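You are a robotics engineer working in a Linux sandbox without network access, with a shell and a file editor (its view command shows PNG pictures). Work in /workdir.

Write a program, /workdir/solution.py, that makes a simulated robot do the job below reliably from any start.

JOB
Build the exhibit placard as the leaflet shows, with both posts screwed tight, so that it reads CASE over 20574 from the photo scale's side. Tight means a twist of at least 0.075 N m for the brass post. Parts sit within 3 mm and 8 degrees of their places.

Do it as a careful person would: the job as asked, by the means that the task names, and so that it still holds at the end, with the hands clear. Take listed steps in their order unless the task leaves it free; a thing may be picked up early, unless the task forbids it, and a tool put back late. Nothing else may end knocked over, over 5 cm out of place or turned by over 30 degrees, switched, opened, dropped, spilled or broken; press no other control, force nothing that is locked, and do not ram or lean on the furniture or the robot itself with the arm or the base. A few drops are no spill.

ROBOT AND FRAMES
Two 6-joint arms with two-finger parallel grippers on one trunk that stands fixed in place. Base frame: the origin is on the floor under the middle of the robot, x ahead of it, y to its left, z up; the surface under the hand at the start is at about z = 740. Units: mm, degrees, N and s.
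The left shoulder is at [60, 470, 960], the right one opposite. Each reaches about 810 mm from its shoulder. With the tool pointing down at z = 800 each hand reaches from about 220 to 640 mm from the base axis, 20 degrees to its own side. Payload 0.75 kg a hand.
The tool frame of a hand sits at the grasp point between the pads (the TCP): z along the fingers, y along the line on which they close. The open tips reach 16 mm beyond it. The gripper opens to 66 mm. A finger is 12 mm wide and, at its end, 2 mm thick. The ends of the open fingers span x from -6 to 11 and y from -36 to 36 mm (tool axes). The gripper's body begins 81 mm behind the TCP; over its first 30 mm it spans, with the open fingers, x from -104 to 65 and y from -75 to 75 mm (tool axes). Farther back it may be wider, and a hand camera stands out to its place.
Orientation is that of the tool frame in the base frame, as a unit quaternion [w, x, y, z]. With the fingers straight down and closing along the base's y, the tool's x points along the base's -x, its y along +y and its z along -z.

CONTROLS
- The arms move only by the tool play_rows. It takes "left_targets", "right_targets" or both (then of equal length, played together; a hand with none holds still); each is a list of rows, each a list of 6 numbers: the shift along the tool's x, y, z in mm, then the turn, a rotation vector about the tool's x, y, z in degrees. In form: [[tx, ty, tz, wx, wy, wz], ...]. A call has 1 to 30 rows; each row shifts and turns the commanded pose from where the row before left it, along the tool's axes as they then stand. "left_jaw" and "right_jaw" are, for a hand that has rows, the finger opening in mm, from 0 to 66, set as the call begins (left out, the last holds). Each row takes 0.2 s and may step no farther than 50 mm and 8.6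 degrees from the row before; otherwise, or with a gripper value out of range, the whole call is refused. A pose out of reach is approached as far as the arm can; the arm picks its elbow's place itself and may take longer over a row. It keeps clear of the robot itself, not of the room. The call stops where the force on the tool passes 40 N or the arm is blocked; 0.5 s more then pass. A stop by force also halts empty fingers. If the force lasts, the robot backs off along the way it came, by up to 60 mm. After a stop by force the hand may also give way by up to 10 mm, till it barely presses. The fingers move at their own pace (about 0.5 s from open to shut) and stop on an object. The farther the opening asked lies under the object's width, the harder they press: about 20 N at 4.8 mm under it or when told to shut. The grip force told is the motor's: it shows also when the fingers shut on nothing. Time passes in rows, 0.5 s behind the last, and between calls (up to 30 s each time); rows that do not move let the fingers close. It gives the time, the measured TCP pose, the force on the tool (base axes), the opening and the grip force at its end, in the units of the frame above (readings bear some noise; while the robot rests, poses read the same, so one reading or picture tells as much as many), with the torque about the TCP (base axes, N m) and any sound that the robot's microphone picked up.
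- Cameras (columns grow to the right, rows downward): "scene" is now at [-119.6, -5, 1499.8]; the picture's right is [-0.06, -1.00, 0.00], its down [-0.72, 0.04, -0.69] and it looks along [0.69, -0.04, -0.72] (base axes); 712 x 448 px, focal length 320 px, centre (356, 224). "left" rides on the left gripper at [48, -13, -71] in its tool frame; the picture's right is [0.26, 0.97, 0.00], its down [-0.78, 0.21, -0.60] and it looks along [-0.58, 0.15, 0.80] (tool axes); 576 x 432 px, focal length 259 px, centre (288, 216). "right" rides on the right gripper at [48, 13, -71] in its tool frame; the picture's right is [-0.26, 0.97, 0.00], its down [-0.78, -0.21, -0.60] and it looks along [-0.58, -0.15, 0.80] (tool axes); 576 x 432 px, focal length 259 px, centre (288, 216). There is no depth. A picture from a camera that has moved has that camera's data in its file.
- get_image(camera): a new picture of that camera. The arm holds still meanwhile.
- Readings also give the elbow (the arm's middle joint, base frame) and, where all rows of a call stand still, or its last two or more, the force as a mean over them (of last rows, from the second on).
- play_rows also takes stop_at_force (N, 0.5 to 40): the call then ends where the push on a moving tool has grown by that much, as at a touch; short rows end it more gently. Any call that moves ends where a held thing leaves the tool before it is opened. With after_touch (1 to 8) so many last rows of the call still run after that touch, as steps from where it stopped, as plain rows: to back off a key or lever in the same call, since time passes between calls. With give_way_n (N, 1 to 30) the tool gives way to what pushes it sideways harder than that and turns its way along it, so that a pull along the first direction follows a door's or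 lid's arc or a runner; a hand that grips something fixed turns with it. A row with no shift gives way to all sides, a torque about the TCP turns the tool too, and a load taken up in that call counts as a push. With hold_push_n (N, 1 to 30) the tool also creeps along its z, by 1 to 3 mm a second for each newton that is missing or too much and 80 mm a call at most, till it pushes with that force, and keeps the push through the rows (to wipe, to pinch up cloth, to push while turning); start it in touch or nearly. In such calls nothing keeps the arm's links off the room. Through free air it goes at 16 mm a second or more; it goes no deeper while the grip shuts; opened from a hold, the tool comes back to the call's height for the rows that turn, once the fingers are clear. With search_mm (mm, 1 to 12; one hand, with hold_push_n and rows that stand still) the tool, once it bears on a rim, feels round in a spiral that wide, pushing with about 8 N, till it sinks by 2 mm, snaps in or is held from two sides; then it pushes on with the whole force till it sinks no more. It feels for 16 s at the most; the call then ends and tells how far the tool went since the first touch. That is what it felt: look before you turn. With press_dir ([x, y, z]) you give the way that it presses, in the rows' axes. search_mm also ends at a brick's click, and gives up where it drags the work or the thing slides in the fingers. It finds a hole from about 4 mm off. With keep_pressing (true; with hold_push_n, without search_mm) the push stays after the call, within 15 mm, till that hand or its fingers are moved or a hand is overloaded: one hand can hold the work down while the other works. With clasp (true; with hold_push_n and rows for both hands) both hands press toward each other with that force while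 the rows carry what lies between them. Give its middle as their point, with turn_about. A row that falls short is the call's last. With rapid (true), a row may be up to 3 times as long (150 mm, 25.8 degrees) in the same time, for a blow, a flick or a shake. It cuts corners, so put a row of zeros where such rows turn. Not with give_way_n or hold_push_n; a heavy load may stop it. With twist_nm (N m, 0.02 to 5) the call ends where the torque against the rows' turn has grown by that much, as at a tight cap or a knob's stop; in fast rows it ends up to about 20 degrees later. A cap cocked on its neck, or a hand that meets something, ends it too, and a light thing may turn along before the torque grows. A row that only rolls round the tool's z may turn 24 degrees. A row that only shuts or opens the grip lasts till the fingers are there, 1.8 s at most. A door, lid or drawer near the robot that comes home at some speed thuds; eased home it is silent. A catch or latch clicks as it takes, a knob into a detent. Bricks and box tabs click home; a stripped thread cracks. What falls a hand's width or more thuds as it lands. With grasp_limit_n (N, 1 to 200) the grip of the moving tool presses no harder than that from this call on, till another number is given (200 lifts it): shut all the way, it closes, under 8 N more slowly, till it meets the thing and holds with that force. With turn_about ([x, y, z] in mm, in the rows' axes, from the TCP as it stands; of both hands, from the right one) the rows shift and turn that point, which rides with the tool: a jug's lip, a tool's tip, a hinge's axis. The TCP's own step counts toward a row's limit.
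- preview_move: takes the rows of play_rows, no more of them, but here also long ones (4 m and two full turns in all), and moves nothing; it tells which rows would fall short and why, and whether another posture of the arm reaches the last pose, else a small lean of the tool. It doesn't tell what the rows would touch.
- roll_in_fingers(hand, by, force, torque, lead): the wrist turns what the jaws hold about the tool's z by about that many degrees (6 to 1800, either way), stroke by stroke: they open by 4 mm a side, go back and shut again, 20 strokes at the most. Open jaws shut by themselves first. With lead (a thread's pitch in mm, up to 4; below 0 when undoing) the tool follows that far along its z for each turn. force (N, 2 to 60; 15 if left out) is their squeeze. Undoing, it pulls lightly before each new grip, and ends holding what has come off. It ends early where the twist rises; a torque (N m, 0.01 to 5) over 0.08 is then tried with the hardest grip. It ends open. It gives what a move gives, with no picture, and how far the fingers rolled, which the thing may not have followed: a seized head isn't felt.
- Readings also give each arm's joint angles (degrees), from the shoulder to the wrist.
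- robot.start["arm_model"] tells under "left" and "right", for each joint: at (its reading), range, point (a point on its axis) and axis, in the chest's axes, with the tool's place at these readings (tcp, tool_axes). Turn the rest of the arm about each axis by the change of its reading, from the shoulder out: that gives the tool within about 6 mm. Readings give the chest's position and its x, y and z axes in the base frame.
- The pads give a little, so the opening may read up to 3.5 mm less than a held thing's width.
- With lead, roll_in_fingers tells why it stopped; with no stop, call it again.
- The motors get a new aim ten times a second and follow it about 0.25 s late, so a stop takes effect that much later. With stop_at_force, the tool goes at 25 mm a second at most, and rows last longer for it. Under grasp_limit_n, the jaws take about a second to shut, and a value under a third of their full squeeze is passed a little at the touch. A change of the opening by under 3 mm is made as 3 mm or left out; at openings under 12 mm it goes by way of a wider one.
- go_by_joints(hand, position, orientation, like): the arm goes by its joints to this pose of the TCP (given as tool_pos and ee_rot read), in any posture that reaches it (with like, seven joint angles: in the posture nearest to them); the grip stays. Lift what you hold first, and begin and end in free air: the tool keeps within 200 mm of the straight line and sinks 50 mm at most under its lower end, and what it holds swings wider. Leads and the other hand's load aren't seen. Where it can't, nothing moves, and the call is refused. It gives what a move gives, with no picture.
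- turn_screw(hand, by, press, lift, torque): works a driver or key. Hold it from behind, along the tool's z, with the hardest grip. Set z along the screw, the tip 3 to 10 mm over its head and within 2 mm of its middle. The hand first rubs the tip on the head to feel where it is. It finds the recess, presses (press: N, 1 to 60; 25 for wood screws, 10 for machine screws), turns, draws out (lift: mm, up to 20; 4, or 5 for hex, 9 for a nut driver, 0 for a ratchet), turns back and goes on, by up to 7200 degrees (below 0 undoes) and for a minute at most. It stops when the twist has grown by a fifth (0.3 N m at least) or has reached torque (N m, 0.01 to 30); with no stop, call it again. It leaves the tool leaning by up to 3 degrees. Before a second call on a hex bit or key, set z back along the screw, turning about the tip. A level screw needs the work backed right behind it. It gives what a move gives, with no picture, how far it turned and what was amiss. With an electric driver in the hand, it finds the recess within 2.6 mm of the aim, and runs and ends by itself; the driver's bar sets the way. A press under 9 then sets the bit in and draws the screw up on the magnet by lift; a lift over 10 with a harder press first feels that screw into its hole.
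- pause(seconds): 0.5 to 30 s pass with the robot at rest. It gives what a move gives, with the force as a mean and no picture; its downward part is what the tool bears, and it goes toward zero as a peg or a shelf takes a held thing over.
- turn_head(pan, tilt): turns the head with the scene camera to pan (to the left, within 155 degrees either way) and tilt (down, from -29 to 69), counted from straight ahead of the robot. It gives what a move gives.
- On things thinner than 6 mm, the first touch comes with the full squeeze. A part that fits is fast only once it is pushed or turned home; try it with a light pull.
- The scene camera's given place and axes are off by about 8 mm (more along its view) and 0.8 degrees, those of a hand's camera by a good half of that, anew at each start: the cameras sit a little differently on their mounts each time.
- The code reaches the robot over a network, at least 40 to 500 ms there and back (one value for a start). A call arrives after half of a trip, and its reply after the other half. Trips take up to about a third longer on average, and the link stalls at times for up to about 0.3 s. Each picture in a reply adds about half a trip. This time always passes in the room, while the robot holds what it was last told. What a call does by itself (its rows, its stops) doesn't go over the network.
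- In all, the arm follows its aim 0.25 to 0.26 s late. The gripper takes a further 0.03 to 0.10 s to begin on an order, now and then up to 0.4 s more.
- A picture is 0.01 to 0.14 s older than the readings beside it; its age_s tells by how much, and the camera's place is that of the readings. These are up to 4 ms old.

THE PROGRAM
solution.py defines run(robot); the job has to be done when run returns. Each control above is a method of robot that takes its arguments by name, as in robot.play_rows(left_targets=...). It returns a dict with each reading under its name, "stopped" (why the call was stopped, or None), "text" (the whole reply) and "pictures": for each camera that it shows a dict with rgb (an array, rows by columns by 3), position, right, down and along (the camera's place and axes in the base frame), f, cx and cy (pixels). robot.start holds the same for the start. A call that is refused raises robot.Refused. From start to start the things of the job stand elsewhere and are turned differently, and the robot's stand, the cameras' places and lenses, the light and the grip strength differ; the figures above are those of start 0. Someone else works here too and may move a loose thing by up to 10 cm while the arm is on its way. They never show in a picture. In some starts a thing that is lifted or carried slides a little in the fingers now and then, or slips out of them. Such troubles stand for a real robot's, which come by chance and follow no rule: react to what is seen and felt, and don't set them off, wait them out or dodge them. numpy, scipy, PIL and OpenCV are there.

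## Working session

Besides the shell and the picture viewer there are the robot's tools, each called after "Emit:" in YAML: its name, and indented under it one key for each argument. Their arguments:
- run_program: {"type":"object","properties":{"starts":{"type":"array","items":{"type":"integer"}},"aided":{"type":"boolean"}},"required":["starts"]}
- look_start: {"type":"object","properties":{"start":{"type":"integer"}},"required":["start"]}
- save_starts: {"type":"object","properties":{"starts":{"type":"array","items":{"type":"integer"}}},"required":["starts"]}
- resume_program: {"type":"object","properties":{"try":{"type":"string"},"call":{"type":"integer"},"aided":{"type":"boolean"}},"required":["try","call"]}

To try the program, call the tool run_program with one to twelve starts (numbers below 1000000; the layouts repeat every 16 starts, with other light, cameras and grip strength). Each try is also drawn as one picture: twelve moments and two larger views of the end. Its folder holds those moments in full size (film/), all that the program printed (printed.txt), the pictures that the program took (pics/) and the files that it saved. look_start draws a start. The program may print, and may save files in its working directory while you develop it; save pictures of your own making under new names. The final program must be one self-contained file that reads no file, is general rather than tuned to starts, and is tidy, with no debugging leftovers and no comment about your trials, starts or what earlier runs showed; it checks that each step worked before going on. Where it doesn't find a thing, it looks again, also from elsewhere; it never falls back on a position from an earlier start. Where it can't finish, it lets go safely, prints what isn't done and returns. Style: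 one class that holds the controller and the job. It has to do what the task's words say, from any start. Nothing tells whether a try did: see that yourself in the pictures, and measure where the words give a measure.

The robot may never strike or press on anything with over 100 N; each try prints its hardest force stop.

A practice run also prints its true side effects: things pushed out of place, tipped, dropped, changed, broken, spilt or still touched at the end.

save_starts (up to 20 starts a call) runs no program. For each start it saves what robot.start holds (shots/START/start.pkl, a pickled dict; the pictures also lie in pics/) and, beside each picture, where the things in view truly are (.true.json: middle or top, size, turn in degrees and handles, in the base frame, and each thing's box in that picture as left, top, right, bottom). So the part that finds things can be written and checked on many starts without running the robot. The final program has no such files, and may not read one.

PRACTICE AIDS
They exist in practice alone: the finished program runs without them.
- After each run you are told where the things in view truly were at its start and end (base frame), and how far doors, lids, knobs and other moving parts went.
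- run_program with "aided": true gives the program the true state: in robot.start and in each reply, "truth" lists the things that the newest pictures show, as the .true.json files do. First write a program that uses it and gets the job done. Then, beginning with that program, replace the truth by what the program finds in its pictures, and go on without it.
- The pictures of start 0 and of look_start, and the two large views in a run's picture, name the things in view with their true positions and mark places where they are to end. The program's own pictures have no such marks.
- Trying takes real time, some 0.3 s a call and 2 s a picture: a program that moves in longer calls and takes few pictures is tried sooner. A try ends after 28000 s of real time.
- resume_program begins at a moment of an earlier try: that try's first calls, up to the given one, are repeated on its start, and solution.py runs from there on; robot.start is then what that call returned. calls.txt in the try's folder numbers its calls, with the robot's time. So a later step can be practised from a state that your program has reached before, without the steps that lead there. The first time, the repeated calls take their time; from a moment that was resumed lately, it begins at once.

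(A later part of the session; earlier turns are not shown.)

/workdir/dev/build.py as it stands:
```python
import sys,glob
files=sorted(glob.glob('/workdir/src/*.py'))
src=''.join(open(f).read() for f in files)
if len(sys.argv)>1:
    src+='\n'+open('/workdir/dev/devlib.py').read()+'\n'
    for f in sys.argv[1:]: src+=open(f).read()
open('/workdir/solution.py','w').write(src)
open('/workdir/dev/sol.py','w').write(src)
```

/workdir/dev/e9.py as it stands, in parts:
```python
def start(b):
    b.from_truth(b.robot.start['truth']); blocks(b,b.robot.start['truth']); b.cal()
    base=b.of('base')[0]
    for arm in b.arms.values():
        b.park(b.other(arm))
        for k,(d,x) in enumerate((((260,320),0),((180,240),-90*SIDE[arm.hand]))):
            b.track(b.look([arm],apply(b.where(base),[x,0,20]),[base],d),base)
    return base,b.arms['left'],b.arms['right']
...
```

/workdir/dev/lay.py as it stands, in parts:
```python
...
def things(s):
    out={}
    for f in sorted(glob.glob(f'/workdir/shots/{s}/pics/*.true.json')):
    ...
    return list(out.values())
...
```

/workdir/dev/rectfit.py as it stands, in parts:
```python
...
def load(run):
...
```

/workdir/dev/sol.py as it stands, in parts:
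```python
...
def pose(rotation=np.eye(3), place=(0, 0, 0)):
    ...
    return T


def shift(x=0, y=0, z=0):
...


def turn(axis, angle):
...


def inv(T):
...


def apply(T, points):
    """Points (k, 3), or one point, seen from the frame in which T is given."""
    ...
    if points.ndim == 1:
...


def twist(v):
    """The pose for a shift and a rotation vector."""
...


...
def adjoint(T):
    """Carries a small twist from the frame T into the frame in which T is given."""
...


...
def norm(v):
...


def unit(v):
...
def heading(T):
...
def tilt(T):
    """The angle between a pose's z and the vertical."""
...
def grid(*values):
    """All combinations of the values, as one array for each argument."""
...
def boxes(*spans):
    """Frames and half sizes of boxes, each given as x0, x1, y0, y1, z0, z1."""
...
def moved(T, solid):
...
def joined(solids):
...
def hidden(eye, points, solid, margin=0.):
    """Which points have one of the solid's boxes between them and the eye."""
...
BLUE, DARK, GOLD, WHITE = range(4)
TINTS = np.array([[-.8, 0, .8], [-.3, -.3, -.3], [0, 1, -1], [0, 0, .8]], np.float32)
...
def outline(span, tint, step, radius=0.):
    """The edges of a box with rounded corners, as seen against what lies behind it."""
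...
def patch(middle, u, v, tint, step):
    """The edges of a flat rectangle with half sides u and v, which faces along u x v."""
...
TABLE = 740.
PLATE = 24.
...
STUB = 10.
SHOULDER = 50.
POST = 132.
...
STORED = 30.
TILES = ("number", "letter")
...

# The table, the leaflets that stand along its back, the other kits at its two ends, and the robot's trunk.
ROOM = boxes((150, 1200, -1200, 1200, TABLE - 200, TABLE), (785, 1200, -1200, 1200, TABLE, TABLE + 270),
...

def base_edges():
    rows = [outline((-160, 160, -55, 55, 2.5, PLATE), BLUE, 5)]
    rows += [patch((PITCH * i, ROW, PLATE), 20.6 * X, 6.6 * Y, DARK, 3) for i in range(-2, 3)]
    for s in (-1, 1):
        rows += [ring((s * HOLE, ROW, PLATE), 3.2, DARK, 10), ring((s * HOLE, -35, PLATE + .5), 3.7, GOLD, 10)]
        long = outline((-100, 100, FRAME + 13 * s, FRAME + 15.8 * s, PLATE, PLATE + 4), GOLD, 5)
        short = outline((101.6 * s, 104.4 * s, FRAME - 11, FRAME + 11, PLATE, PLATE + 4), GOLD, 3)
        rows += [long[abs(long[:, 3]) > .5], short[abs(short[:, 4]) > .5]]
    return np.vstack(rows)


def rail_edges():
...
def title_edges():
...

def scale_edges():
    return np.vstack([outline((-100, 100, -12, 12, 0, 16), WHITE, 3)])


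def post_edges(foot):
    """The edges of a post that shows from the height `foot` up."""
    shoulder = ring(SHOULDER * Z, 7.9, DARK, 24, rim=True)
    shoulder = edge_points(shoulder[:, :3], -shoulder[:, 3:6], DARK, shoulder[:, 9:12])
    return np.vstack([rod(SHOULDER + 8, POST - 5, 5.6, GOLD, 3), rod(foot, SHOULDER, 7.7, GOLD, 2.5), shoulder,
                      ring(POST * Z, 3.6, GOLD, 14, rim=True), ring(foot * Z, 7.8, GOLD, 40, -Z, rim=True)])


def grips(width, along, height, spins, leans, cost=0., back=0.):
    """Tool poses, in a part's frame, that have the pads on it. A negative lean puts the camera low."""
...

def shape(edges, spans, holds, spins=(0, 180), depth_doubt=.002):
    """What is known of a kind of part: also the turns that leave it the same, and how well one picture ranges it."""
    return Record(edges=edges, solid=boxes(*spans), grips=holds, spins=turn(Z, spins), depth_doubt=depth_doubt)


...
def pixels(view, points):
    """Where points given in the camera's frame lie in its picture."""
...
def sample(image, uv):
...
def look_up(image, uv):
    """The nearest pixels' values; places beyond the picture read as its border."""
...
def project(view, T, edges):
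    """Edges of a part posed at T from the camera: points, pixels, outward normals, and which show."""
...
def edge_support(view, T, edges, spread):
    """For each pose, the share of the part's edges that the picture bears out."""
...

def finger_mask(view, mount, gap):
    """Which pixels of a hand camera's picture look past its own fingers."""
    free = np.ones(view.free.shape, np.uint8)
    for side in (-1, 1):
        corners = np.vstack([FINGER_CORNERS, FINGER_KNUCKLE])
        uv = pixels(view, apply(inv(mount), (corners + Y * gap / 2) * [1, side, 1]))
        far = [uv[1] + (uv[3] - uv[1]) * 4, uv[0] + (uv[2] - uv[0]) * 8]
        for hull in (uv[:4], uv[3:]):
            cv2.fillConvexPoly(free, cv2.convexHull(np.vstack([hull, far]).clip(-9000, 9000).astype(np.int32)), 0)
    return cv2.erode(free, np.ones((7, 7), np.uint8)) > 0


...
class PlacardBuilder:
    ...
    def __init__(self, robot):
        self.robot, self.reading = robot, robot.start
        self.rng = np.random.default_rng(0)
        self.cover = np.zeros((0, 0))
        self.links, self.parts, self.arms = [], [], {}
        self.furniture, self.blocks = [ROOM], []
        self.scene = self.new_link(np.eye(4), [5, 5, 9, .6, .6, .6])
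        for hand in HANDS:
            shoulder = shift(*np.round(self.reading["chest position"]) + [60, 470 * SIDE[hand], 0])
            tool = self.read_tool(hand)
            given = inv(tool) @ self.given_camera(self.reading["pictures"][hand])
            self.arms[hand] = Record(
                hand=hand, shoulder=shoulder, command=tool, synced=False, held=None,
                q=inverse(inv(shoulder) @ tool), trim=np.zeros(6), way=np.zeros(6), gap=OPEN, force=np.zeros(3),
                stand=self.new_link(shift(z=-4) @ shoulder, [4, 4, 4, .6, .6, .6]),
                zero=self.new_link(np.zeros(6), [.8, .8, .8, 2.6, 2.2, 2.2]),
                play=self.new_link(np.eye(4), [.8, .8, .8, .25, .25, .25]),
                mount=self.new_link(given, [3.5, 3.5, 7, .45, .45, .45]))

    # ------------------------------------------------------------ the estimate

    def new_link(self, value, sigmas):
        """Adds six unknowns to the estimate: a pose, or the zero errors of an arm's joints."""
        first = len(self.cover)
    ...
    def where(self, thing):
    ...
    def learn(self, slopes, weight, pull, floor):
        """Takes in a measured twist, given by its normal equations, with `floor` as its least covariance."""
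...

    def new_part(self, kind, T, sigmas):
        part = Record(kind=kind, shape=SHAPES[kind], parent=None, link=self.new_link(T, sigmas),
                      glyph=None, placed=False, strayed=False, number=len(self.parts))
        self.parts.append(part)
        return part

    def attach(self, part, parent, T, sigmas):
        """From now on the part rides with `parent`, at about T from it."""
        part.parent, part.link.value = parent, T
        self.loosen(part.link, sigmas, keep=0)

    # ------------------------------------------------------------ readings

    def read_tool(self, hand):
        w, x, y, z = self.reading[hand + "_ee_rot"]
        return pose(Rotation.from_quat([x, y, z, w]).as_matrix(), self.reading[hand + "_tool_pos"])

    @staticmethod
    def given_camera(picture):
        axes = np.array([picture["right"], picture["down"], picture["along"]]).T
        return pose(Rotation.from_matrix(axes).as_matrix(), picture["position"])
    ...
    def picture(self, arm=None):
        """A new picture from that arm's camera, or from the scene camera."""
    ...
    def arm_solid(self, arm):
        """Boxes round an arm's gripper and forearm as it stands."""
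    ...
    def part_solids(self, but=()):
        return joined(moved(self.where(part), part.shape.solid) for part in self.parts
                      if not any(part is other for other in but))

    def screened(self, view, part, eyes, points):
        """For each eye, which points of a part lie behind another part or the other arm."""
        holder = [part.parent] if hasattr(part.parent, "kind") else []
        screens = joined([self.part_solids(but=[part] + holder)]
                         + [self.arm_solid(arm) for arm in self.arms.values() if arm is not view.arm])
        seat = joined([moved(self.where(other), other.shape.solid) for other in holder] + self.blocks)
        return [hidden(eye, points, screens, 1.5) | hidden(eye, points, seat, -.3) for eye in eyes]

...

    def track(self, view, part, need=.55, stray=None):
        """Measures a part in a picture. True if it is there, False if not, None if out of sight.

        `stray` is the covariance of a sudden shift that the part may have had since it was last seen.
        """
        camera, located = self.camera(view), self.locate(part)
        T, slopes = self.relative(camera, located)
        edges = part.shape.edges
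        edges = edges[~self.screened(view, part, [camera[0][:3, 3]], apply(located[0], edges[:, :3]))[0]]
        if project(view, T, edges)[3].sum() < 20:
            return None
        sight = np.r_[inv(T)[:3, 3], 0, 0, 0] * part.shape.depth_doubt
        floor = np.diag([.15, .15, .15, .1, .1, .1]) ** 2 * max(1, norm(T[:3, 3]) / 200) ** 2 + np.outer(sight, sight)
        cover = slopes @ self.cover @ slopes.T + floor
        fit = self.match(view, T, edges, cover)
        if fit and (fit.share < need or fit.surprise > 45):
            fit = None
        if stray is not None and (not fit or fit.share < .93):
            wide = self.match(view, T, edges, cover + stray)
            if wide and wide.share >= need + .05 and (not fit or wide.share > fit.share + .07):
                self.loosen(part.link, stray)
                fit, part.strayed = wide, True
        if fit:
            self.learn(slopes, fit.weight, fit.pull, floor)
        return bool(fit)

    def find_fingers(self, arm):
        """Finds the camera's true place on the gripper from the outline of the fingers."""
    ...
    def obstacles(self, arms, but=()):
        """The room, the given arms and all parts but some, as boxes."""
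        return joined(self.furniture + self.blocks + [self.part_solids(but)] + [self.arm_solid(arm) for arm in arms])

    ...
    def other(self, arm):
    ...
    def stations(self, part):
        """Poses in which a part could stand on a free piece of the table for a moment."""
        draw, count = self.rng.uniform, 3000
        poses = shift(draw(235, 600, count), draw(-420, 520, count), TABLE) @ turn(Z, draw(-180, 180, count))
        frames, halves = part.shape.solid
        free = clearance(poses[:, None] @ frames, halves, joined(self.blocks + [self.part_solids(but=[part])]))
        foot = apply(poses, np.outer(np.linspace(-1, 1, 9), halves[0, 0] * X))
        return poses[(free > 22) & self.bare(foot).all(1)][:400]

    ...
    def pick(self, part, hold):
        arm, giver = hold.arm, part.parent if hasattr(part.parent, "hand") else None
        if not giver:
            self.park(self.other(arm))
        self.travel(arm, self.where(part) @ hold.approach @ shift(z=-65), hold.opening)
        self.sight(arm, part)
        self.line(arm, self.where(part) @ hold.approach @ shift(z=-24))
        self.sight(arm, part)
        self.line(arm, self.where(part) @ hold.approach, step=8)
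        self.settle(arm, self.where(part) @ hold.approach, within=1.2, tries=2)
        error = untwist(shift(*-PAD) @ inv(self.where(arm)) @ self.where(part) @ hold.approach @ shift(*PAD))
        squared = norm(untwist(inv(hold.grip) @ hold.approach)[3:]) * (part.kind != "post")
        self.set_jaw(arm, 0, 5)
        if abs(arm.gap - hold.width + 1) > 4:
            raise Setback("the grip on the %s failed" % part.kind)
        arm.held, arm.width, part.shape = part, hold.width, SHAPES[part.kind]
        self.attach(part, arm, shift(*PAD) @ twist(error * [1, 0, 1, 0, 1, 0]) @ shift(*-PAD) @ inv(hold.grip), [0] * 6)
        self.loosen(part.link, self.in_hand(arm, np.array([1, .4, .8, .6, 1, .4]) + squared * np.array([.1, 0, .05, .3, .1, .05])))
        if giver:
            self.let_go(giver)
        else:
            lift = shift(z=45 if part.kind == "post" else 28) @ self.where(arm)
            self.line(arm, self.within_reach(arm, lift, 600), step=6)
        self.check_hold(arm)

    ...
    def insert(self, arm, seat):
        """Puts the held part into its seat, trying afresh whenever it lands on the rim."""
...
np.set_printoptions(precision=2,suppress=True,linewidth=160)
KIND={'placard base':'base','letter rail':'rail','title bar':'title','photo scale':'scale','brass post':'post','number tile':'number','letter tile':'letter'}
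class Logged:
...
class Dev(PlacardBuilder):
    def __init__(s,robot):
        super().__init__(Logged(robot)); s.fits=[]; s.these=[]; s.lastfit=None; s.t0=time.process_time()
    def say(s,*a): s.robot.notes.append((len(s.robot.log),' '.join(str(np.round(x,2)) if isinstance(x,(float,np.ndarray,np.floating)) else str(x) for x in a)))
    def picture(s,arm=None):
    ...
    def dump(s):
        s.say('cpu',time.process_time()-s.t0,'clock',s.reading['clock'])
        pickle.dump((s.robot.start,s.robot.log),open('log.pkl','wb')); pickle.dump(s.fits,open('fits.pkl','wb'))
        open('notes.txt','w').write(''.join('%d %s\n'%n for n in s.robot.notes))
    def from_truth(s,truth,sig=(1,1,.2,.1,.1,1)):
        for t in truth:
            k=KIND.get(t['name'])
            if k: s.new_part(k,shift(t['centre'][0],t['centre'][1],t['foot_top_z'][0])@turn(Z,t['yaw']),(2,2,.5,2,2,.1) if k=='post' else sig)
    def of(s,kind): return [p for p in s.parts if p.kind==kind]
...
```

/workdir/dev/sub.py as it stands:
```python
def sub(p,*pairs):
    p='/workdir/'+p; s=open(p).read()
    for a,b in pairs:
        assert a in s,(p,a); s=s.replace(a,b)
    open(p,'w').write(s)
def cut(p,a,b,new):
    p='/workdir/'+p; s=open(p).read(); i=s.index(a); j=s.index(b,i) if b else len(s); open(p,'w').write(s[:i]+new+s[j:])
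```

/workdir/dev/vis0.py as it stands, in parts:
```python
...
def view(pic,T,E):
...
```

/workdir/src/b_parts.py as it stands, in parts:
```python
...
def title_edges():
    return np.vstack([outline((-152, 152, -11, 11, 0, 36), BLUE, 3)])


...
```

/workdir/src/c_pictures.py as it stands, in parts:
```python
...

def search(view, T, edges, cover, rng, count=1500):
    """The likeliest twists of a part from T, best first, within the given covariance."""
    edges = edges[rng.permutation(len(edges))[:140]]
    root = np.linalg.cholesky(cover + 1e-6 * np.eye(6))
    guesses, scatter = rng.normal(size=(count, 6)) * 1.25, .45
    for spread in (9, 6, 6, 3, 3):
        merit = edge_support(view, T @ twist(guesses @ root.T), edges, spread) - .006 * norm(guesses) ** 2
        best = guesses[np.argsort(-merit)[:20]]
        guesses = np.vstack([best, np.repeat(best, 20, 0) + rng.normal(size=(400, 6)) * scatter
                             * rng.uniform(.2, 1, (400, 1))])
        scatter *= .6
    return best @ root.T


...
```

View /workdir/v/a.png

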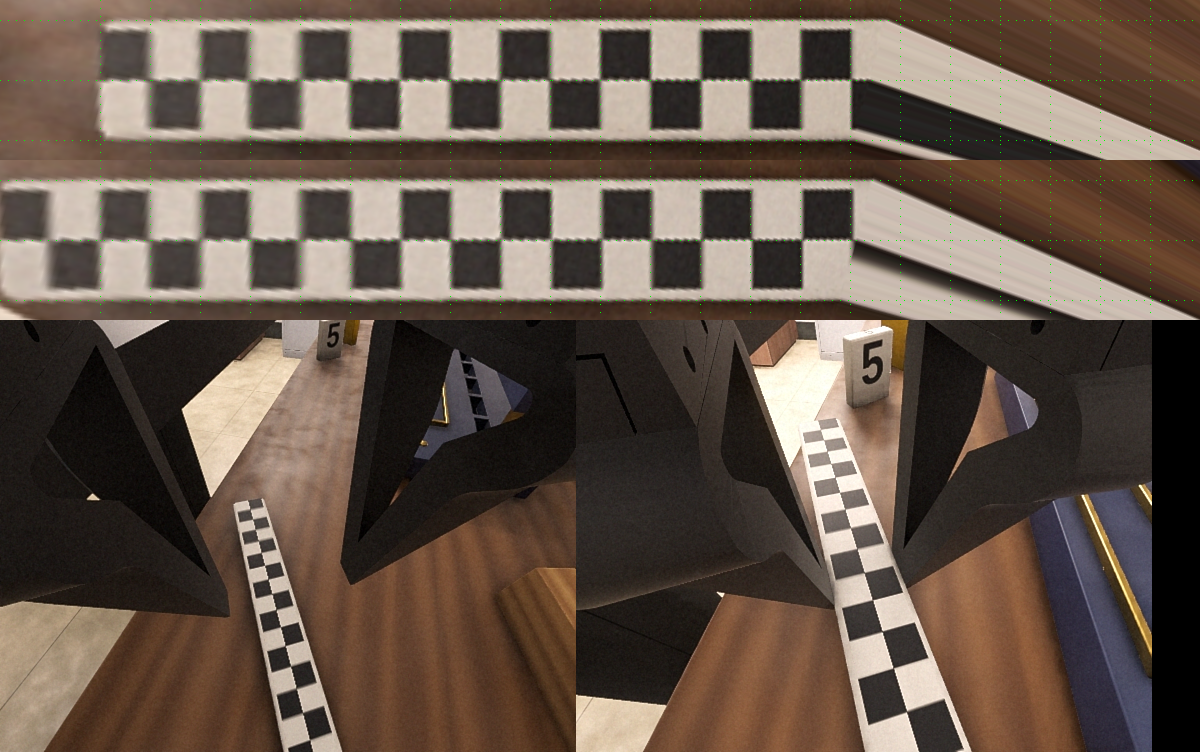

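```bash
cd /workdir && cp -r src /tmp/src_before_detect && cat > /tmp/ed1.py <<'E'
import sys; sys.path.insert(0,'/workdir/dev')
from sub import *
cut('src/b_parts.py','# The table, the leaflets','def base_edges','''NUMBERS, LETTERS = "20574", "CASE"

# The table, the wall behind it, the other kits at its two ends, and the robot's trunk.
ROOM = boxes((150, 1200, -1200, 1200, TABLE - 200, TABLE), (850, 1200, -1200, 1200, TABLE, 2000),
             (150, 1200, 680, 1200, TABLE, TABLE + 80), (335, 455, 565, 680, TABLE, TABLE + 22),
             (150, 1200, -1200, -600, TABLE, TABLE + 50), (335, 480, -600, -480, TABLE, TABLE + 50),
             (515, 1200, -1200, -480, TABLE, TABLE + 160), (660, 1200, 600, 1200, TABLE, TABLE + 270),
             (-200, 140, -560, 560, 0, 910), (-200, 40, -100, 100, 910, 1600))
WORK_AREA = np.array([[215, -560], [790, 570]])


''')
cut('src/b_parts.py','def scale_edges','def post_edges','''def scale_edges():
    squares = np.vstack([patch((x, 5 if i % 2 == 0 else -5, 16), 5 * X, 5 * Y, DARK, 3)
                         for i, x in enumerate(range(-95, 100, 10))])
    rim = outline((-100, 100, -12, 12, 0, 16), WHITE, 3)
    return np.vstack([rim, squares[(abs(squares[:, 4]) > .5) & (abs(squares[:, 0]) < 99)]])


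def block_edges():
    slots = [patch((x, y, 16), 21 * X, 7 * Y, DARK, 6) for x in (-58, 0, 58) for y in (-62, 0, 62)]
    return np.vstack(slots + [outline((-90, 90, -80, 80, 0, 16), GOLD, 5)])


''')
cut('src/b_parts.py','def shape(','',r'''def shape(edges, solid, colour, holds=(), spins=(0, 180), depth_doubt=.002, rests=(np.eye(4),), nearness=(190, 250)):
    """What is known of a kind of part.

    `colour` is the least of each tint that it has over the table, `spins` the turns that leave it the same,
    `depth_doubt` how well one picture ranges it, `rests` the ways it may lie, `nearness` whence to look at it.
    """
    return Record(edges=edges, solid=solid, colour=np.array(colour), grips=holds, spins=turn(Z, spins),
                  depth_doubt=depth_doubt, rests=np.array(rests), nearness=nearness)


def bar_shape(edges, length, width, height, colour, pad):
    holds = [grips(width, (-22, 0, 22), pad, (0, 180), range(-35, 36, 7))]
    return shape(edges, boxes((-length / 2, length / 2, -width / 2, width / 2, 0, height)), colour, holds)


def tile_shape(tint, colour):
    span = (-20, 20, -6, 6, 0, 50)
    holds = [grips(12, [0], 38, (0, 180), range(-50, 51, 10)),
             grips(40, [0], 38, (90, 270), range(-45, 46, 15), cost=1, back=7)]
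    rests = [np.eye(4), shift(z=6) @ turn(X, 90)]
    return shape(outline(span, tint, 2, 1.5), boxes(span), colour, holds, [0], .008, rests, (130, 170))


def post_shape(foot):
    holds = [grips(16, [0], 45, [0], (-30, -40, -50)), grips(16, [0], 38, [0], (-50, -60), cost=2, back=7)]
    solid = boxes((-6, 6, -6, 6, foot, POST), (-8, 8, -8, 8, foot, SHOULDER))
    return shape(post_edges(foot), solid, BRASS, holds, range(0, 360, 15), .025, [shift(z=6)], (150, 200))


def leaflet_shape():
    lean = turn(X, -28)
    edges = patch(apply(lean, 149 * Z), 210 * X, apply(lean, 149 * Z), WHITE, 8)
    return shape(edges, moved(lean, boxes((-210, 210, 0, 8, 0, 298))), PAPER)


NAVY, PAPER = (.4, -.15, -9, -9), (.14, -9, -9, .12)
YELLOW, BRASS, WOOD = (-9, -9, .42, -9), (-9, -9, .2, -9), (-9, -9, .07, .08)
SHAPES = {
    "base": shape(base_edges(), boxes((-160, 160, -55, 55, 0, PLATE)), NAVY, nearness=(200, 280)),
    "leaflet": leaflet_shape(),
    "rail": bar_shape(rail_edges(), 304, 24, 18, NAVY, 15),
    "title": bar_shape(title_edges(), 304, 22, 36, NAVY, 25),
    "scale": bar_shape(scale_edges(), 200, 24, 16, PAPER, 17),
    "block": shape(block_edges(), boxes((-90, 90, -80, 80, 0, 16)), WOOD),
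    "letter": tile_shape(GOLD, YELLOW),
    "number": tile_shape(WHITE, PAPER),
    "post": post_shape(STORED),
}
COUNTS = {"letter": len(LETTERS), "number": len(NUMBERS), "post": 2}
BARE_POST = post_shape(STUB)
PASSING_GRIPS = grips(11, [0], POST - 14, [0], (-50, -60))

# The turns that leave a tile's outline the same; and where its two glyphs are: middle, right, up and height.
FLIPS = shift(z=25) @ np.array([np.eye(4), turn(Z, 180), turn(Y, 180), turn(X, 180)]) @ shift(z=-25)
MARKS = (((0, -6, 30.5), X, Z, 29), ((0, 0, 50), X, Y, 8.6))

''')
sub('src/c_pictures.py',('def finger_mask(','''def coloured(view, colour, table):
    """Which pixels have at least the given tints, counted from the table's colour."""
    return (np.log((cv2.GaussianBlur(view.image, (0, 0), view.blur) + 10) / (table + 10)) @ TINTS.T > colour).all(-1)


def shadow(view, solid):
    """The pixels that boxes, given in the camera's frame, cover."""
    covered = np.zeros(view.free.shape, np.uint8)
    for frame, half in zip(*solid):
        corners = apply(frame, np.stack(grid(*[(-1, 1)] * 3), -1) * (half + 2))
        if corners[:, 2].max() > 20:
            corners[:, 2] = np.maximum(corners[:, 2], 20)
            cv2.fillConvexPoly(covered, cv2.convexHull(pixels(view, corners).round().astype(np.int32)), 1)
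    return covered > 0


def glyph_image(glyph):
    """A glyph as dark strokes, 24 pixels high."""
    canvas = np.zeros((200, 200), np.uint8)
    cv2.putText(canvas, glyph, (40, 150), cv2.FONT_HERSHEY_SIMPLEX, 4, 255, 14)
    x, y, width, height = cv2.boundingRect(canvas)
    width_wanted = 16 if glyph.isdigit() else 24 if glyph in "CA" else 20
    ink = cv2.resize(canvas[y:y + height, x:x + width], (width_wanted, 24), interpolation=cv2.INTER_AREA)
    return -cv2.GaussianBlur(np.pad(ink, [[1], [13 - width_wanted // 2]]).astype(np.float32), (0, 0), .8)


def finger_mask('''))
sub('src/d_state.py',('''        self.furniture, self.blocks = [ROOM], []
''','''        self.stand = boxes()
'''),
('''    def new_part(self, kind, T, sigmas):
        part = Record(kind=kind, shape=SHAPES[kind], parent=None, link=self.new_link(T, sigmas),
                      glyph=None, placed=False, strayed=False, number=len(self.parts))
        self.parts.append(part)
        return part

''',''),
('''                mount=self.new_link(given, [3.5, 3.5, 7, .45, .45, .45]))
''','''                mount=self.new_link(given, [3.5, 3.5, 7, .45, .45, .45]))
        self.parts = [Record(kind=kind, shape=SHAPES[kind], parent=None, link=self.new_link(np.eye(4), np.zeros(6)),
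                             found=False, measured=False, placed=False, strayed=False, marks=0)
                      for kind in SHAPES for _ in range(COUNTS.get(kind, 1))]
        self.base = self.parts[0]
'''),
("self.links, self.parts, self.arms = [], [], {}","self.links, self.arms = [], {}"),
('''    # ------------------------------------------------------------ readings
''','''    def reframe(self, part, T):
        """Moves a part's frame by a turn that leaves its outline the same."""
        carry, slot = adjoint(inv(T)), part.link.slot
        self.cover[slot] = carry @ self.cover[slot]
        self.cover[:, slot] = self.cover[:, slot] @ carry.T
        part.link.value = part.link.value @ T

    def every(self, kind):
        return [part for part in self.parts if part.kind == kind]

    # ------------------------------------------------------------ readings
'''),
("if not any(part is other for other in but))","if part.found and not any(part is other for other in but))"),
('''        holder = [part.parent] if hasattr(part.parent, "kind") else []
''','''        holder = [other for other in self.parts if other.found and (other is part.parent or other.kind == "block")]
'''),
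("for other in holder] + self.blocks)","for other in holder if other is not part]\n                      + [self.stand])"),
("def track(self, view, part, need=.55, stray=None):","def track(self, view, part, need=.55, stray=None, within=None):"),
("`stray` is the covariance of a sudden shift that the part may have had since it was last seen.\n","`stray` is the covariance of a sudden shift that the part may have had since it was last seen,\n        and `within` that of where it lies in this picture, if that is known.\n"),
("cover = slopes @ self.cover @ slopes.T + floor\n","cover = floor + (slopes @ self.cover @ slopes.T if within is None else within)\n"),
('''            self.learn(slopes, fit.weight, fit.pull, floor)
        return bool(fit)''','''            self.learn(slopes, fit.weight, fit.pull, floor)
            if part.kind in TILES and view.arm:
                self.read_marks(view, part, T @ twist(fit.change))
        return bool(fit)'''),
)
open('/workdir/src/d_state.py','a').write('''
    def discover(self, view, shape, open_pixels, count=5000):
        """The pose on the table at which a picture best bears out a shape, on pixels of its colour."""
        camera, around, draw = self.camera(view)[0], self.part_solids(), self.rng
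        rows, columns = np.nonzero(open_pixels)
        if len(rows) < 12:
            return None
        frames, halves = shape.solid
        inner = apply(frames[0], draw.uniform(-.8, .8, (24, 3)) * halves[0])
        edges = shape.edges[draw.permutation(len(shape.edges))[:110]]
        chosen = draw.integers(len(rows), size=count)
        rays = np.c_[(np.c_[columns, rows][chosen] - view.centre) / view.f, np.ones(count)] @ camera[:3, :3].T
        poses = turn(Z, draw.uniform(0, 360, count)) @ shape.rests[draw.integers(len(shape.rests) if self.upset else 1, size=count)]
        shown = (poses[:, :3, :3] @ draw.choice(inner, count)[..., None])[..., 0] + poses[:, :3, 3]
        spots = camera[:3, 3] + rays * (TABLE + shown[:, 2:] - camera[2, 3]) / np.minimum(rays[:, 2:], -.05)
        poses, size = shift(*(spots - shown).T[:2], TABLE) @ poses, norm(halves[0, :2])
        for spread, scatter in ((9, 1), (7, .6), (5, .35), (3, .2), (3, 0)):
            middles = (poses @ frames[0])[:, :3, 3]
            fit = ((middles[:, :2] > WORK_AREA[0]) & (middles[:, :2] < WORK_AREA[1])).all(1)
            poses = poses[fit & ~hidden(camera[:3, 3], middles + 12 * Z, around)]
            if not len(poses):
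                return None
            filled = look_up(open_pixels, pixels(view, apply(inv(camera) @ poses, inner))).mean(1)
            merit = edge_support(view, inv(camera) @ poses, edges, spread) * np.minimum(filled / .4, 1)
            best = poses[np.argsort(-merit)[:40]]
            step = draw.normal(size=(3, 16, len(best))) * scatter * draw.uniform(.2, 1, (16, 1))
            jolted = shift(*step[:2] * (5 + size / 25)) @ pose(place=best[:, :3, 3]) @ turn(Z, step[2] * 600 / (size + 10))
            poses = np.vstack([best, (jolted @ pose(best[:, :3, :3])).reshape(-1, 4, 4)])
        return best[0] if merit.max() > .4 else None

    def find_missing(self, view):
        """Looks in a picture for the parts whose places aren't known."""
        back = inv(self.camera(view)[0])
        spots = pixels(view, apply(back, np.stack(grid(*np.linspace(*WORK_AREA, 40).T, [TABLE]), -1)))
        spots = spots[look_up(view.free, spots)]
        if len(spots) < 20:
            return
        table, tried = np.median(look_up(view.image, spots), 0), set()
        for part in self.parts:
            if part.found or part.kind in tried:
                continue
            shape = part.shape = SHAPES[part.kind]
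            alike = [moved(self.where(other), other.shape.solid) for other in self.parts
                     if other.found and other.shape.edges[0, 12] == shape.edges[0, 12]]
            taken = joined(alike + [self.arm_solid(arm) for arm in self.arms.values() if arm is not view.arm])
            open_pixels = coloured(view, shape.colour, table) & view.free & ~shadow(view, moved(back, taken))
            for _ in range(3):
                T = self.discover(view, shape, open_pixels)
                if T is None or self.adopt(view, part, T):
                    break
                open_pixels &= ~shadow(view, moved(back @ T, shape.solid))
            if not part.found:
                tried.add(part.kind)

    def adopt(self, view, part, T):
        """Takes a discovered pose as a part's, if the part's edges fit there."""
        block = self.every("block")[0]
        if part.kind in TILES and block.found and (abs(apply(inv(self.where(block)), T[:3, 3])[:2]) < (85, 75)).all():
            T = shift(*unit(self.camera(view)[0][:3, 3] - T[:3, 3]) * 9) @ T
        up, lean = T[2, :3] ** 2, 2 if part.kind == "post" else .1
        height = .2 if T[2, 3] < TABLE + 1 else 1.5
        self.attach(part, None, T, np.r_[30 + (height - 30) * up, lean + (15 - lean) * up])
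        part.measured, part.marks = False, 0
        part.found = bool(self.track(view, part, .62, within=np.diag(np.r_[4 - 2 * up, 1 + 3 * up] ** 2)))
        return part.found

    def read_marks(self, view, tile, T):
        """Adds what a picture tells of a tile's glyph, for each way round that the tile may be."""
        glyphs, eye = NUMBERS if tile.kind == "number" else LETTERS, self.camera(view)[0][:3, 3]
        tile.marks = tile.marks + np.zeros((len(glyphs), len(FLIPS)))
        across, down = np.meshgrid(np.arange(-15.5, 16) / 24, np.arange(-15.5, 16) / 24)
        for (k, flip), (middle, right, up, size) in itertools.product(enumerate(FLIPS), MARKS):
            points = apply(T @ flip, middle + size * (across[..., None] * right - down[..., None] * up))
            core = points[4:-4:3, 4:-4:3].reshape(-1, 3)
            facing = -unit(points[16, 16]) @ (T @ flip)[:3, :3] @ np.cross(right, up)
            weight = min((facing * size * view.f / norm(points[16, 16]) - 7) / 10, 1)
            if weight <= 0 or facing < .2 or not look_up(view.free, pixels(view, core)).all():
                continue
            if self.screened(view, tile, [eye], apply(self.camera(view)[0], core))[0].any():
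                continue
            grey = np.log(sample(view.image, pixels(view, points))[..., :2].mean(-1) + 10)
            likeness = np.array([cv2.matchTemplate(grey, glyph_image(glyph), cv2.TM_CCOEFF_NORMED).max()
                                 for glyph in glyphs])
            contrast = np.ptp(np.percentile(grey[5:-5, 7:-7], (8, 92)))
            self.dbg(view, tile, k, size, grey, likeness, contrast, weight)
            if contrast < .22:
                tile.marks[:, k] -= .4 * weight
            elif likeness.max() > .55:
                tile.marks[:, k] += weight * (likeness - .45)
        k = tile.marks.max(0)[:2 if tilt(self.where(tile)) < 30 else 4].argmax()
        if not hasattr(tile.parent, "hand"):
            self.reframe(tile, FLIPS[k])
            tile.marks = tile.marks[:, np.arange(4) ^ k]
''')
sub('src/f_travel.py',("self.furniture + self.blocks + [self.part_solids(but)]","[ROOM, self.stand, self.part_solids(but)]"))
sub('src/g_plan.py',("joined(self.blocks + [self.part_solids(but=[part])])","joined([self.stand, self.part_solids(but=[part])])"))
sub('src/h_handle.py',("part, hold.width, SHAPES[part.kind]",'part, hold.width, BARE_POST if part.kind == "post" else part.shape'))
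sub('src/d_state.py',("        self.stand = boxes()\n","        self.stand, self.upset = boxes(), False\n"))
cut('dev/devlib.py','    def from_truth','    def of(','''    def dbg(s,view,tile,k,size,grey,likeness,contrast,weight): s.glyphs.append((getattr(view,'n',0),tile.number,k,size,grey,likeness,contrast,weight))
    def from_truth(s,truth,sig=(1,1,.2,.1,.1,1)):
        for t in truth:
            k=KIND.get(t['name'])
            if k:
                p=[p for p in s.every(k) if not p.found][0]; p.found=p.measured=True
                s.attach(p,None,shift(t['centre'][0],t['centre'][1],t['foot_top_z'][0])@turn(Z,t['yaw']),(2,2,.5,2,2,.1) if k=='post' else sig)
''')
sub('dev/devlib.py',("s.t0=time.process_time()\n","s.t0=time.process_time(); s.glyphs=[]\n        for i,p in enumerate(s.parts): p.number=i\n"),("'letter tile':'letter'}","'letter tile':'letter','tile block':'block','leaflet':'leaflet'}"),
("pickle.dump(s.fits,open('fits.pkl','wb'))","pickle.dump(s.fits,open('fits.pkl','wb')); pickle.dump(s.glyphs,open('glyphs.pkl','wb'))"))
E
python3 /tmp/ed1.py && cat > dev/disc.py <<'E'
# scene discovery on the saved starts
import sys,pickle,time,json; sys.path.insert(0,'/workdir/dev')
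from sol import *
from lay import things
class Fake:
    Refused=Exception
    def __init__(s,st): s.start=st
    def get_image(s,camera): return s.start
ims=[]
for n in map(int,sys.argv[1:]):
    st=pickle.load(open(f'/workdir/shots/{n}/start.pkl','rb')); st['text']=''; b=Dev(Fake(st)); t0=time.process_time(); v=b.picture(); b.find_missing(v)
    T=[t for t in things(n) if t['name'] in KIND]; out=[]; used=set()
    base=[t for t in T if t['name']=='placard base'][0]; off=b.where(b.base)[:2,3]-base['centre'][:2] if b.base.found else 0
    for p in b.parts:
        if not p.found or p.kind=='leaflet':
            if not p.found: out.append('no-'+p.kind)
            continue
        W=b.where(p); c=[(norm(W[:2,3]-off-t['centre'][:2]),i) for i,t in enumerate(T) if KIND[t['name']]==p.kind]
        if not c: continue
        d,i=min(c); a=(heading(W)-T[i]['yaw']+90)%180-90 if p.kind!='base' else (heading(W)-T[i]['yaw']+180)%360-180
        if d>12 or abs(a)>12 and p.kind!='post' or i in used: out.append('BAD-%s(%.0f,%.0f)'%(p.kind,d,a))
        used.add(i)
    print(n,' '.join(out),'cpu %.1f'%(time.process_time()-t0),flush=True)
    im=cv2.resize(st['pictures']['scene']['rgb'][:,:,::-1],None,fx=2,fy=2,interpolation=cv2.INTER_CUBIC); C=inv(b.camera(v)[0])
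    for p in b.parts:
        if p.found:
            _,uv,_,sh=project(v,C@b.where(p),p.shape.edges)
            for u in (uv[sh][::3]+.5)*2-.5: cv2.circle(im,tuple(np.round(u*8).astype(int).tolist()),4,(0,255,0),-1,cv2.LINE_AA,3)
    u,w=(pixels(v,apply(C,np.array([480,40,740.])))*2).astype(int); ims.append(np.pad(im,((200,200),(400,400),(0,0)))[w+200-170:w+200+150,u+400-400:u+400+400])
ims=(ims+[0*ims[0]]*6)[:6]
cv2.imwrite('/workdir/v/a.png',np.vstack([np.hstack(ims[i:i+2]) for i in (0,2,4)]))
E
python3 dev/build.py dev/none.py && python3 dev/disc.py 0 1 2 3 4 5 6 7 8 9 10 11 12 13 14 15
```

```text
0 no-leaflet BAD-title(82,0) BAD-letter(2,22) cpu 4.1
1 no-leaflet no-title BAD-letter(4,-15) BAD-letter(4,14) BAD-letter(14,7) BAD-number(179,8) BAD-post(446,16) no-post cpu 4.1
2 no-leaflet BAD-rail(47,0) BAD-title(53,0) BAD-scale(88,1) BAD-block(47,0) BAD-letter(51,23) BAD-letter(50,24) BAD-letter(46,-2) BAD-letter(46,-1) BAD-number(346,-29) BAD-number(47,-1) BAD-number(47,-1) BAD-number(39,85) BAD-number(47,-0) BAD-post(52,-82) BAD-post(14,53) cpu 4.0
3 BAD-scale(41,-2) BAD-letter(2,-13) BAD-number(9,-16) BAD-number(6,-10) BAD-number(69,-89) BAD-post(473,-64) cpu 4.1
4 BAD-title(34,1) no-scale BAD-letter(671,-70) BAD-number(86,19) BAD-number(579,-33) cpu 4.4
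5 no-leaflet BAD-title(102,1) BAD-letter(4,14) BAD-letter(4,-13) BAD-letter(4,10) BAD-number(763,75) no-post no-post cpu 4.3
6 BAD-rail(97,0) no-title BAD-scale(53,0) BAD-block(43,0) BAD-letter(44,1) BAD-letter(40,-0) BAD-letter(42,8) BAD-letter(634,-38) BAD-number(37,-10) BAD-number(42,-2) BAD-number(27,49) BAD-number(41,0) BAD-number(42,-3) BAD-post(53,56) cpu 3.7
7 no-leaflet BAD-rail(49,0) BAD-title(33,0) BAD-letter(8,34) BAD-letter(3,-27) BAD-letter(493,71) cpu 3.9
8 no-title BAD-letter(14,17) cpu 4.0
9 no-title BAD-number(5,-13) BAD-number(12,-14) BAD-number(24,20) cpu 3.4
10 no-leaflet no-title BAD-scale(23,-0) BAD-number(26,59) BAD-number(304,-55) BAD-number(1,-6) no-post cpu 3.8
11 no-leaflet BAD-letter(466,87) BAD-number(641,63) no-post no-post cpu 3.7
12 no-base BAD-letter(8,15) BAD-post(14,41) BAD-post(12,-87) cpu 4.5
13 no-leaflet BAD-title(76,-1) BAD-letter(7,-13) BAD-letter(7,20) BAD-number(151,57) BAD-post(4,-61) cpu 4.1
14 no-leaflet BAD-rail(46,-1) BAD-title(50,-1) BAD-scale(50,-1) BAD-block(46,-1) BAD-letter(42,5) BAD-letter(45,-3) BAD-letter(49,-2) BAD-letter(47,1) BAD-number(47,-0) BAD-number(51,-2) BAD-number(43,-2) BAD-number(171,-11) BAD-number(52,2) BAD-post(53,-80) BAD-post(13,27) cpu 4.2
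15 no-leaflet BAD-title(89,0) BAD-letter(625,-50) BAD-number(8,-13) BAD-number(94,-84) cpu 3.9
```

View /workdir/v/a.png

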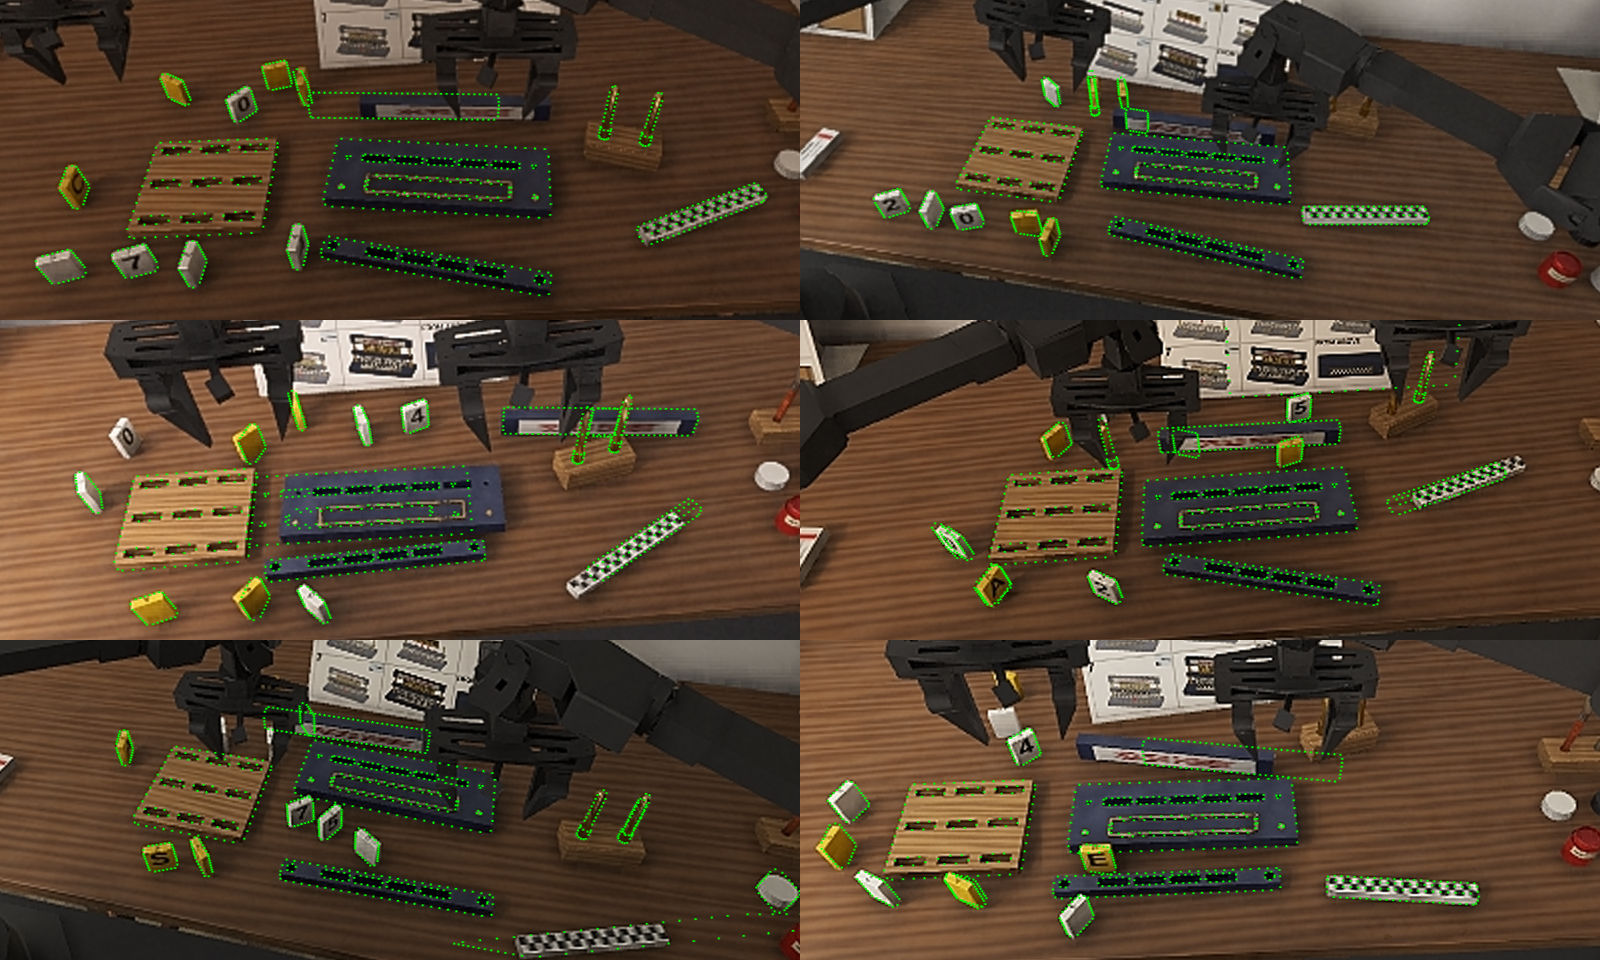

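```bash
cd /workdir && cat > /tmp/ed2.py <<'E'
import sys; sys.path.insert(0,'/workdir/dev')
from sub import *
sub('src/c_pictures.py',('def search(','''def some_edges(edges, rng, count=140):
    """A sample of edge points in which a part's short sides count as well as its long ones."""
    way = abs(edges[:, 3:6]).argmax(1)
    return edges[np.argsort(rng.exponential(size=len(edges)) * np.bincount(way)[way])[:count]]


def search('''),("edges = edges[rng.permutation(len(edges))[:140]]","edges = some_edges(edges, rng)"))
cut('src/d_state.py','    def discover','    def find_missing','''    def discover(self, view, shape, open_pixels, count=4000):
        """The pose on the table at which a picture best bears out a shape, on pixels of its colour."""
        camera, around, draw = self.camera(view)[0], self.part_solids(), self.rng
        rows, columns = np.nonzero(open_pixels)
        if len(rows) < 12:
            return None
        frame, half = shape.solid[0][0], shape.solid[1][0]
        inner = apply(frame, draw.permuted(np.linspace(-.9 * half, .9 * half, 40), axis=0))
        edges, chosen = some_edges(shape.edges, draw), draw.integers(len(rows), size=count)
        rays = np.c_[(np.c_[columns, rows][chosen] - view.centre) / view.f, np.ones(count)] @ camera[:3, :3].T
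        poses = turn(Z, draw.uniform(0, 360, count)) @ draw.choice(shape.rests[:1 + self.upset], count)
        shown = apply(poses, inner)[np.arange(count), np.arange(count) % len(inner)]
        spots = camera[:3, 3] + rays * (TABLE + shown[:, 2:] - camera[2, 3]) / np.minimum(rays[:, 2:], -.05)
        poses = shift(*(spots - shown).T[:2], TABLE) @ poses
        for spread, scatter in ((9, 1), (7, .7), (5, .5), (5, .4), (3, .25), (3, 0)):
            middles = (poses @ frame)[:, :3, 3]
            fit = ((middles[:, :2] > WORK_AREA[0]) & (middles[:, :2] < WORK_AREA[1])).all(1)
            poses = poses[fit & ~hidden(camera[:3, 3], middles + 12 * Z, around)]
            if not len(poses):
                return None
            filled = look_up(open_pixels, pixels(view, apply(inv(camera) @ poses, inner))).mean(1)
            merit = edge_support(view, inv(camera) @ poses, edges, spread) * np.minimum(filled / .4, .8 + .2 * filled)
            best = poses[np.argsort(-merit)[:30]]
            x, y, spin, slide = draw.normal(size=(4, 24, len(best))) * draw.uniform(.1, 1, (24, 1)) * scatter
            spin = spin * 600 / (half[0] + 10) + 180 * (draw.random(spin.shape) < .1)
            jolted = pose(place=best[:, :3, 3]) @ shift(7 * x, 7 * y) @ turn(Z, spin) @ pose(best[:, :3, :3])
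            poses = np.vstack([best, (jolted @ shift(slide * half[0] * .7)).reshape(-1, 4, 4)])
        return best[0] if merit.max() > .4 else None

''')
sub('src/b_parts.py',('''    return np.vstack([outline((-152, 152, -11, 11, 0, 36), BLUE, 3)])
''','''    return outline((-152, 152, -11, 11, 0, 36), BLUE, 3)
'''))
sub('src/d_state.py',("            taken = joined(alike + [self.arm_solid(arm) for arm in self.arms.values() if arm is not view.arm])\n","            taken = joined(alike + [self.arm_solid(arm) for arm in self.arms.values() if arm is not view.arm])\n"))
E
python3 /tmp/ed2.py; python3 dev/build.py dev/none.py && python3 dev/disc.py 0 1 2 3 4 5 6 7 8 9 10 11 12 13 14 15
```

```text
0 no-leaflet BAD-letter(4,-21) cpu 4.8
1 BAD-letter(3,-15) BAD-number(5,-12) BAD-number(181,31) no-post no-post cpu 4.0
2 no-leaflet no-title BAD-letter(4,24) BAD-letter(4,21) BAD-number(1,-33) BAD-number(298,-23) BAD-number(548,-44) cpu 4.3
3 BAD-letter(300,52) BAD-number(10,-16) BAD-number(22,62) BAD-number(63,-9) BAD-number(5,-26) BAD-post(473,-60) no-post cpu 4.6
4 BAD-letter(659,-70) BAD-number(87,-27) BAD-number(576,-34) no-post cpu 5.0
5 no-leaflet BAD-letter(3,15) BAD-letter(5,1) BAD-number(769,51) BAD-number(3,1) BAD-number(696,61) no-post no-post cpu 4.2
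6 no-leaflet no-title BAD-letter(519,-35) BAD-number(9,-15) BAD-number(674,8) cpu 5.2
7 no-leaflet cpu 5.1
8 no-leaflet no-title BAD-letter(12,17) cpu 5.2
9 BAD-number(14,-14) cpu 4.5
10 no-title BAD-letter(7,-51) BAD-letter(3,-20) BAD-number(732,8) no-post cpu 4.9
11 no-leaflet BAD-letter(460,-88) BAD-number(641,59) BAD-number(3,-4) no-post no-post cpu 4.1
12 no-leaflet cpu 5.2
13 no-leaflet BAD-letter(7,-13) BAD-letter(7,-13) BAD-number(19,-19) BAD-number(4,-1) no-post cpu 5.5
14 no-leaflet BAD-number(283,55) BAD-number(133,-12) cpu 5.4
15 no-leaflet BAD-letter(561,-42) BAD-number(8,-12) cpu 5.2
```

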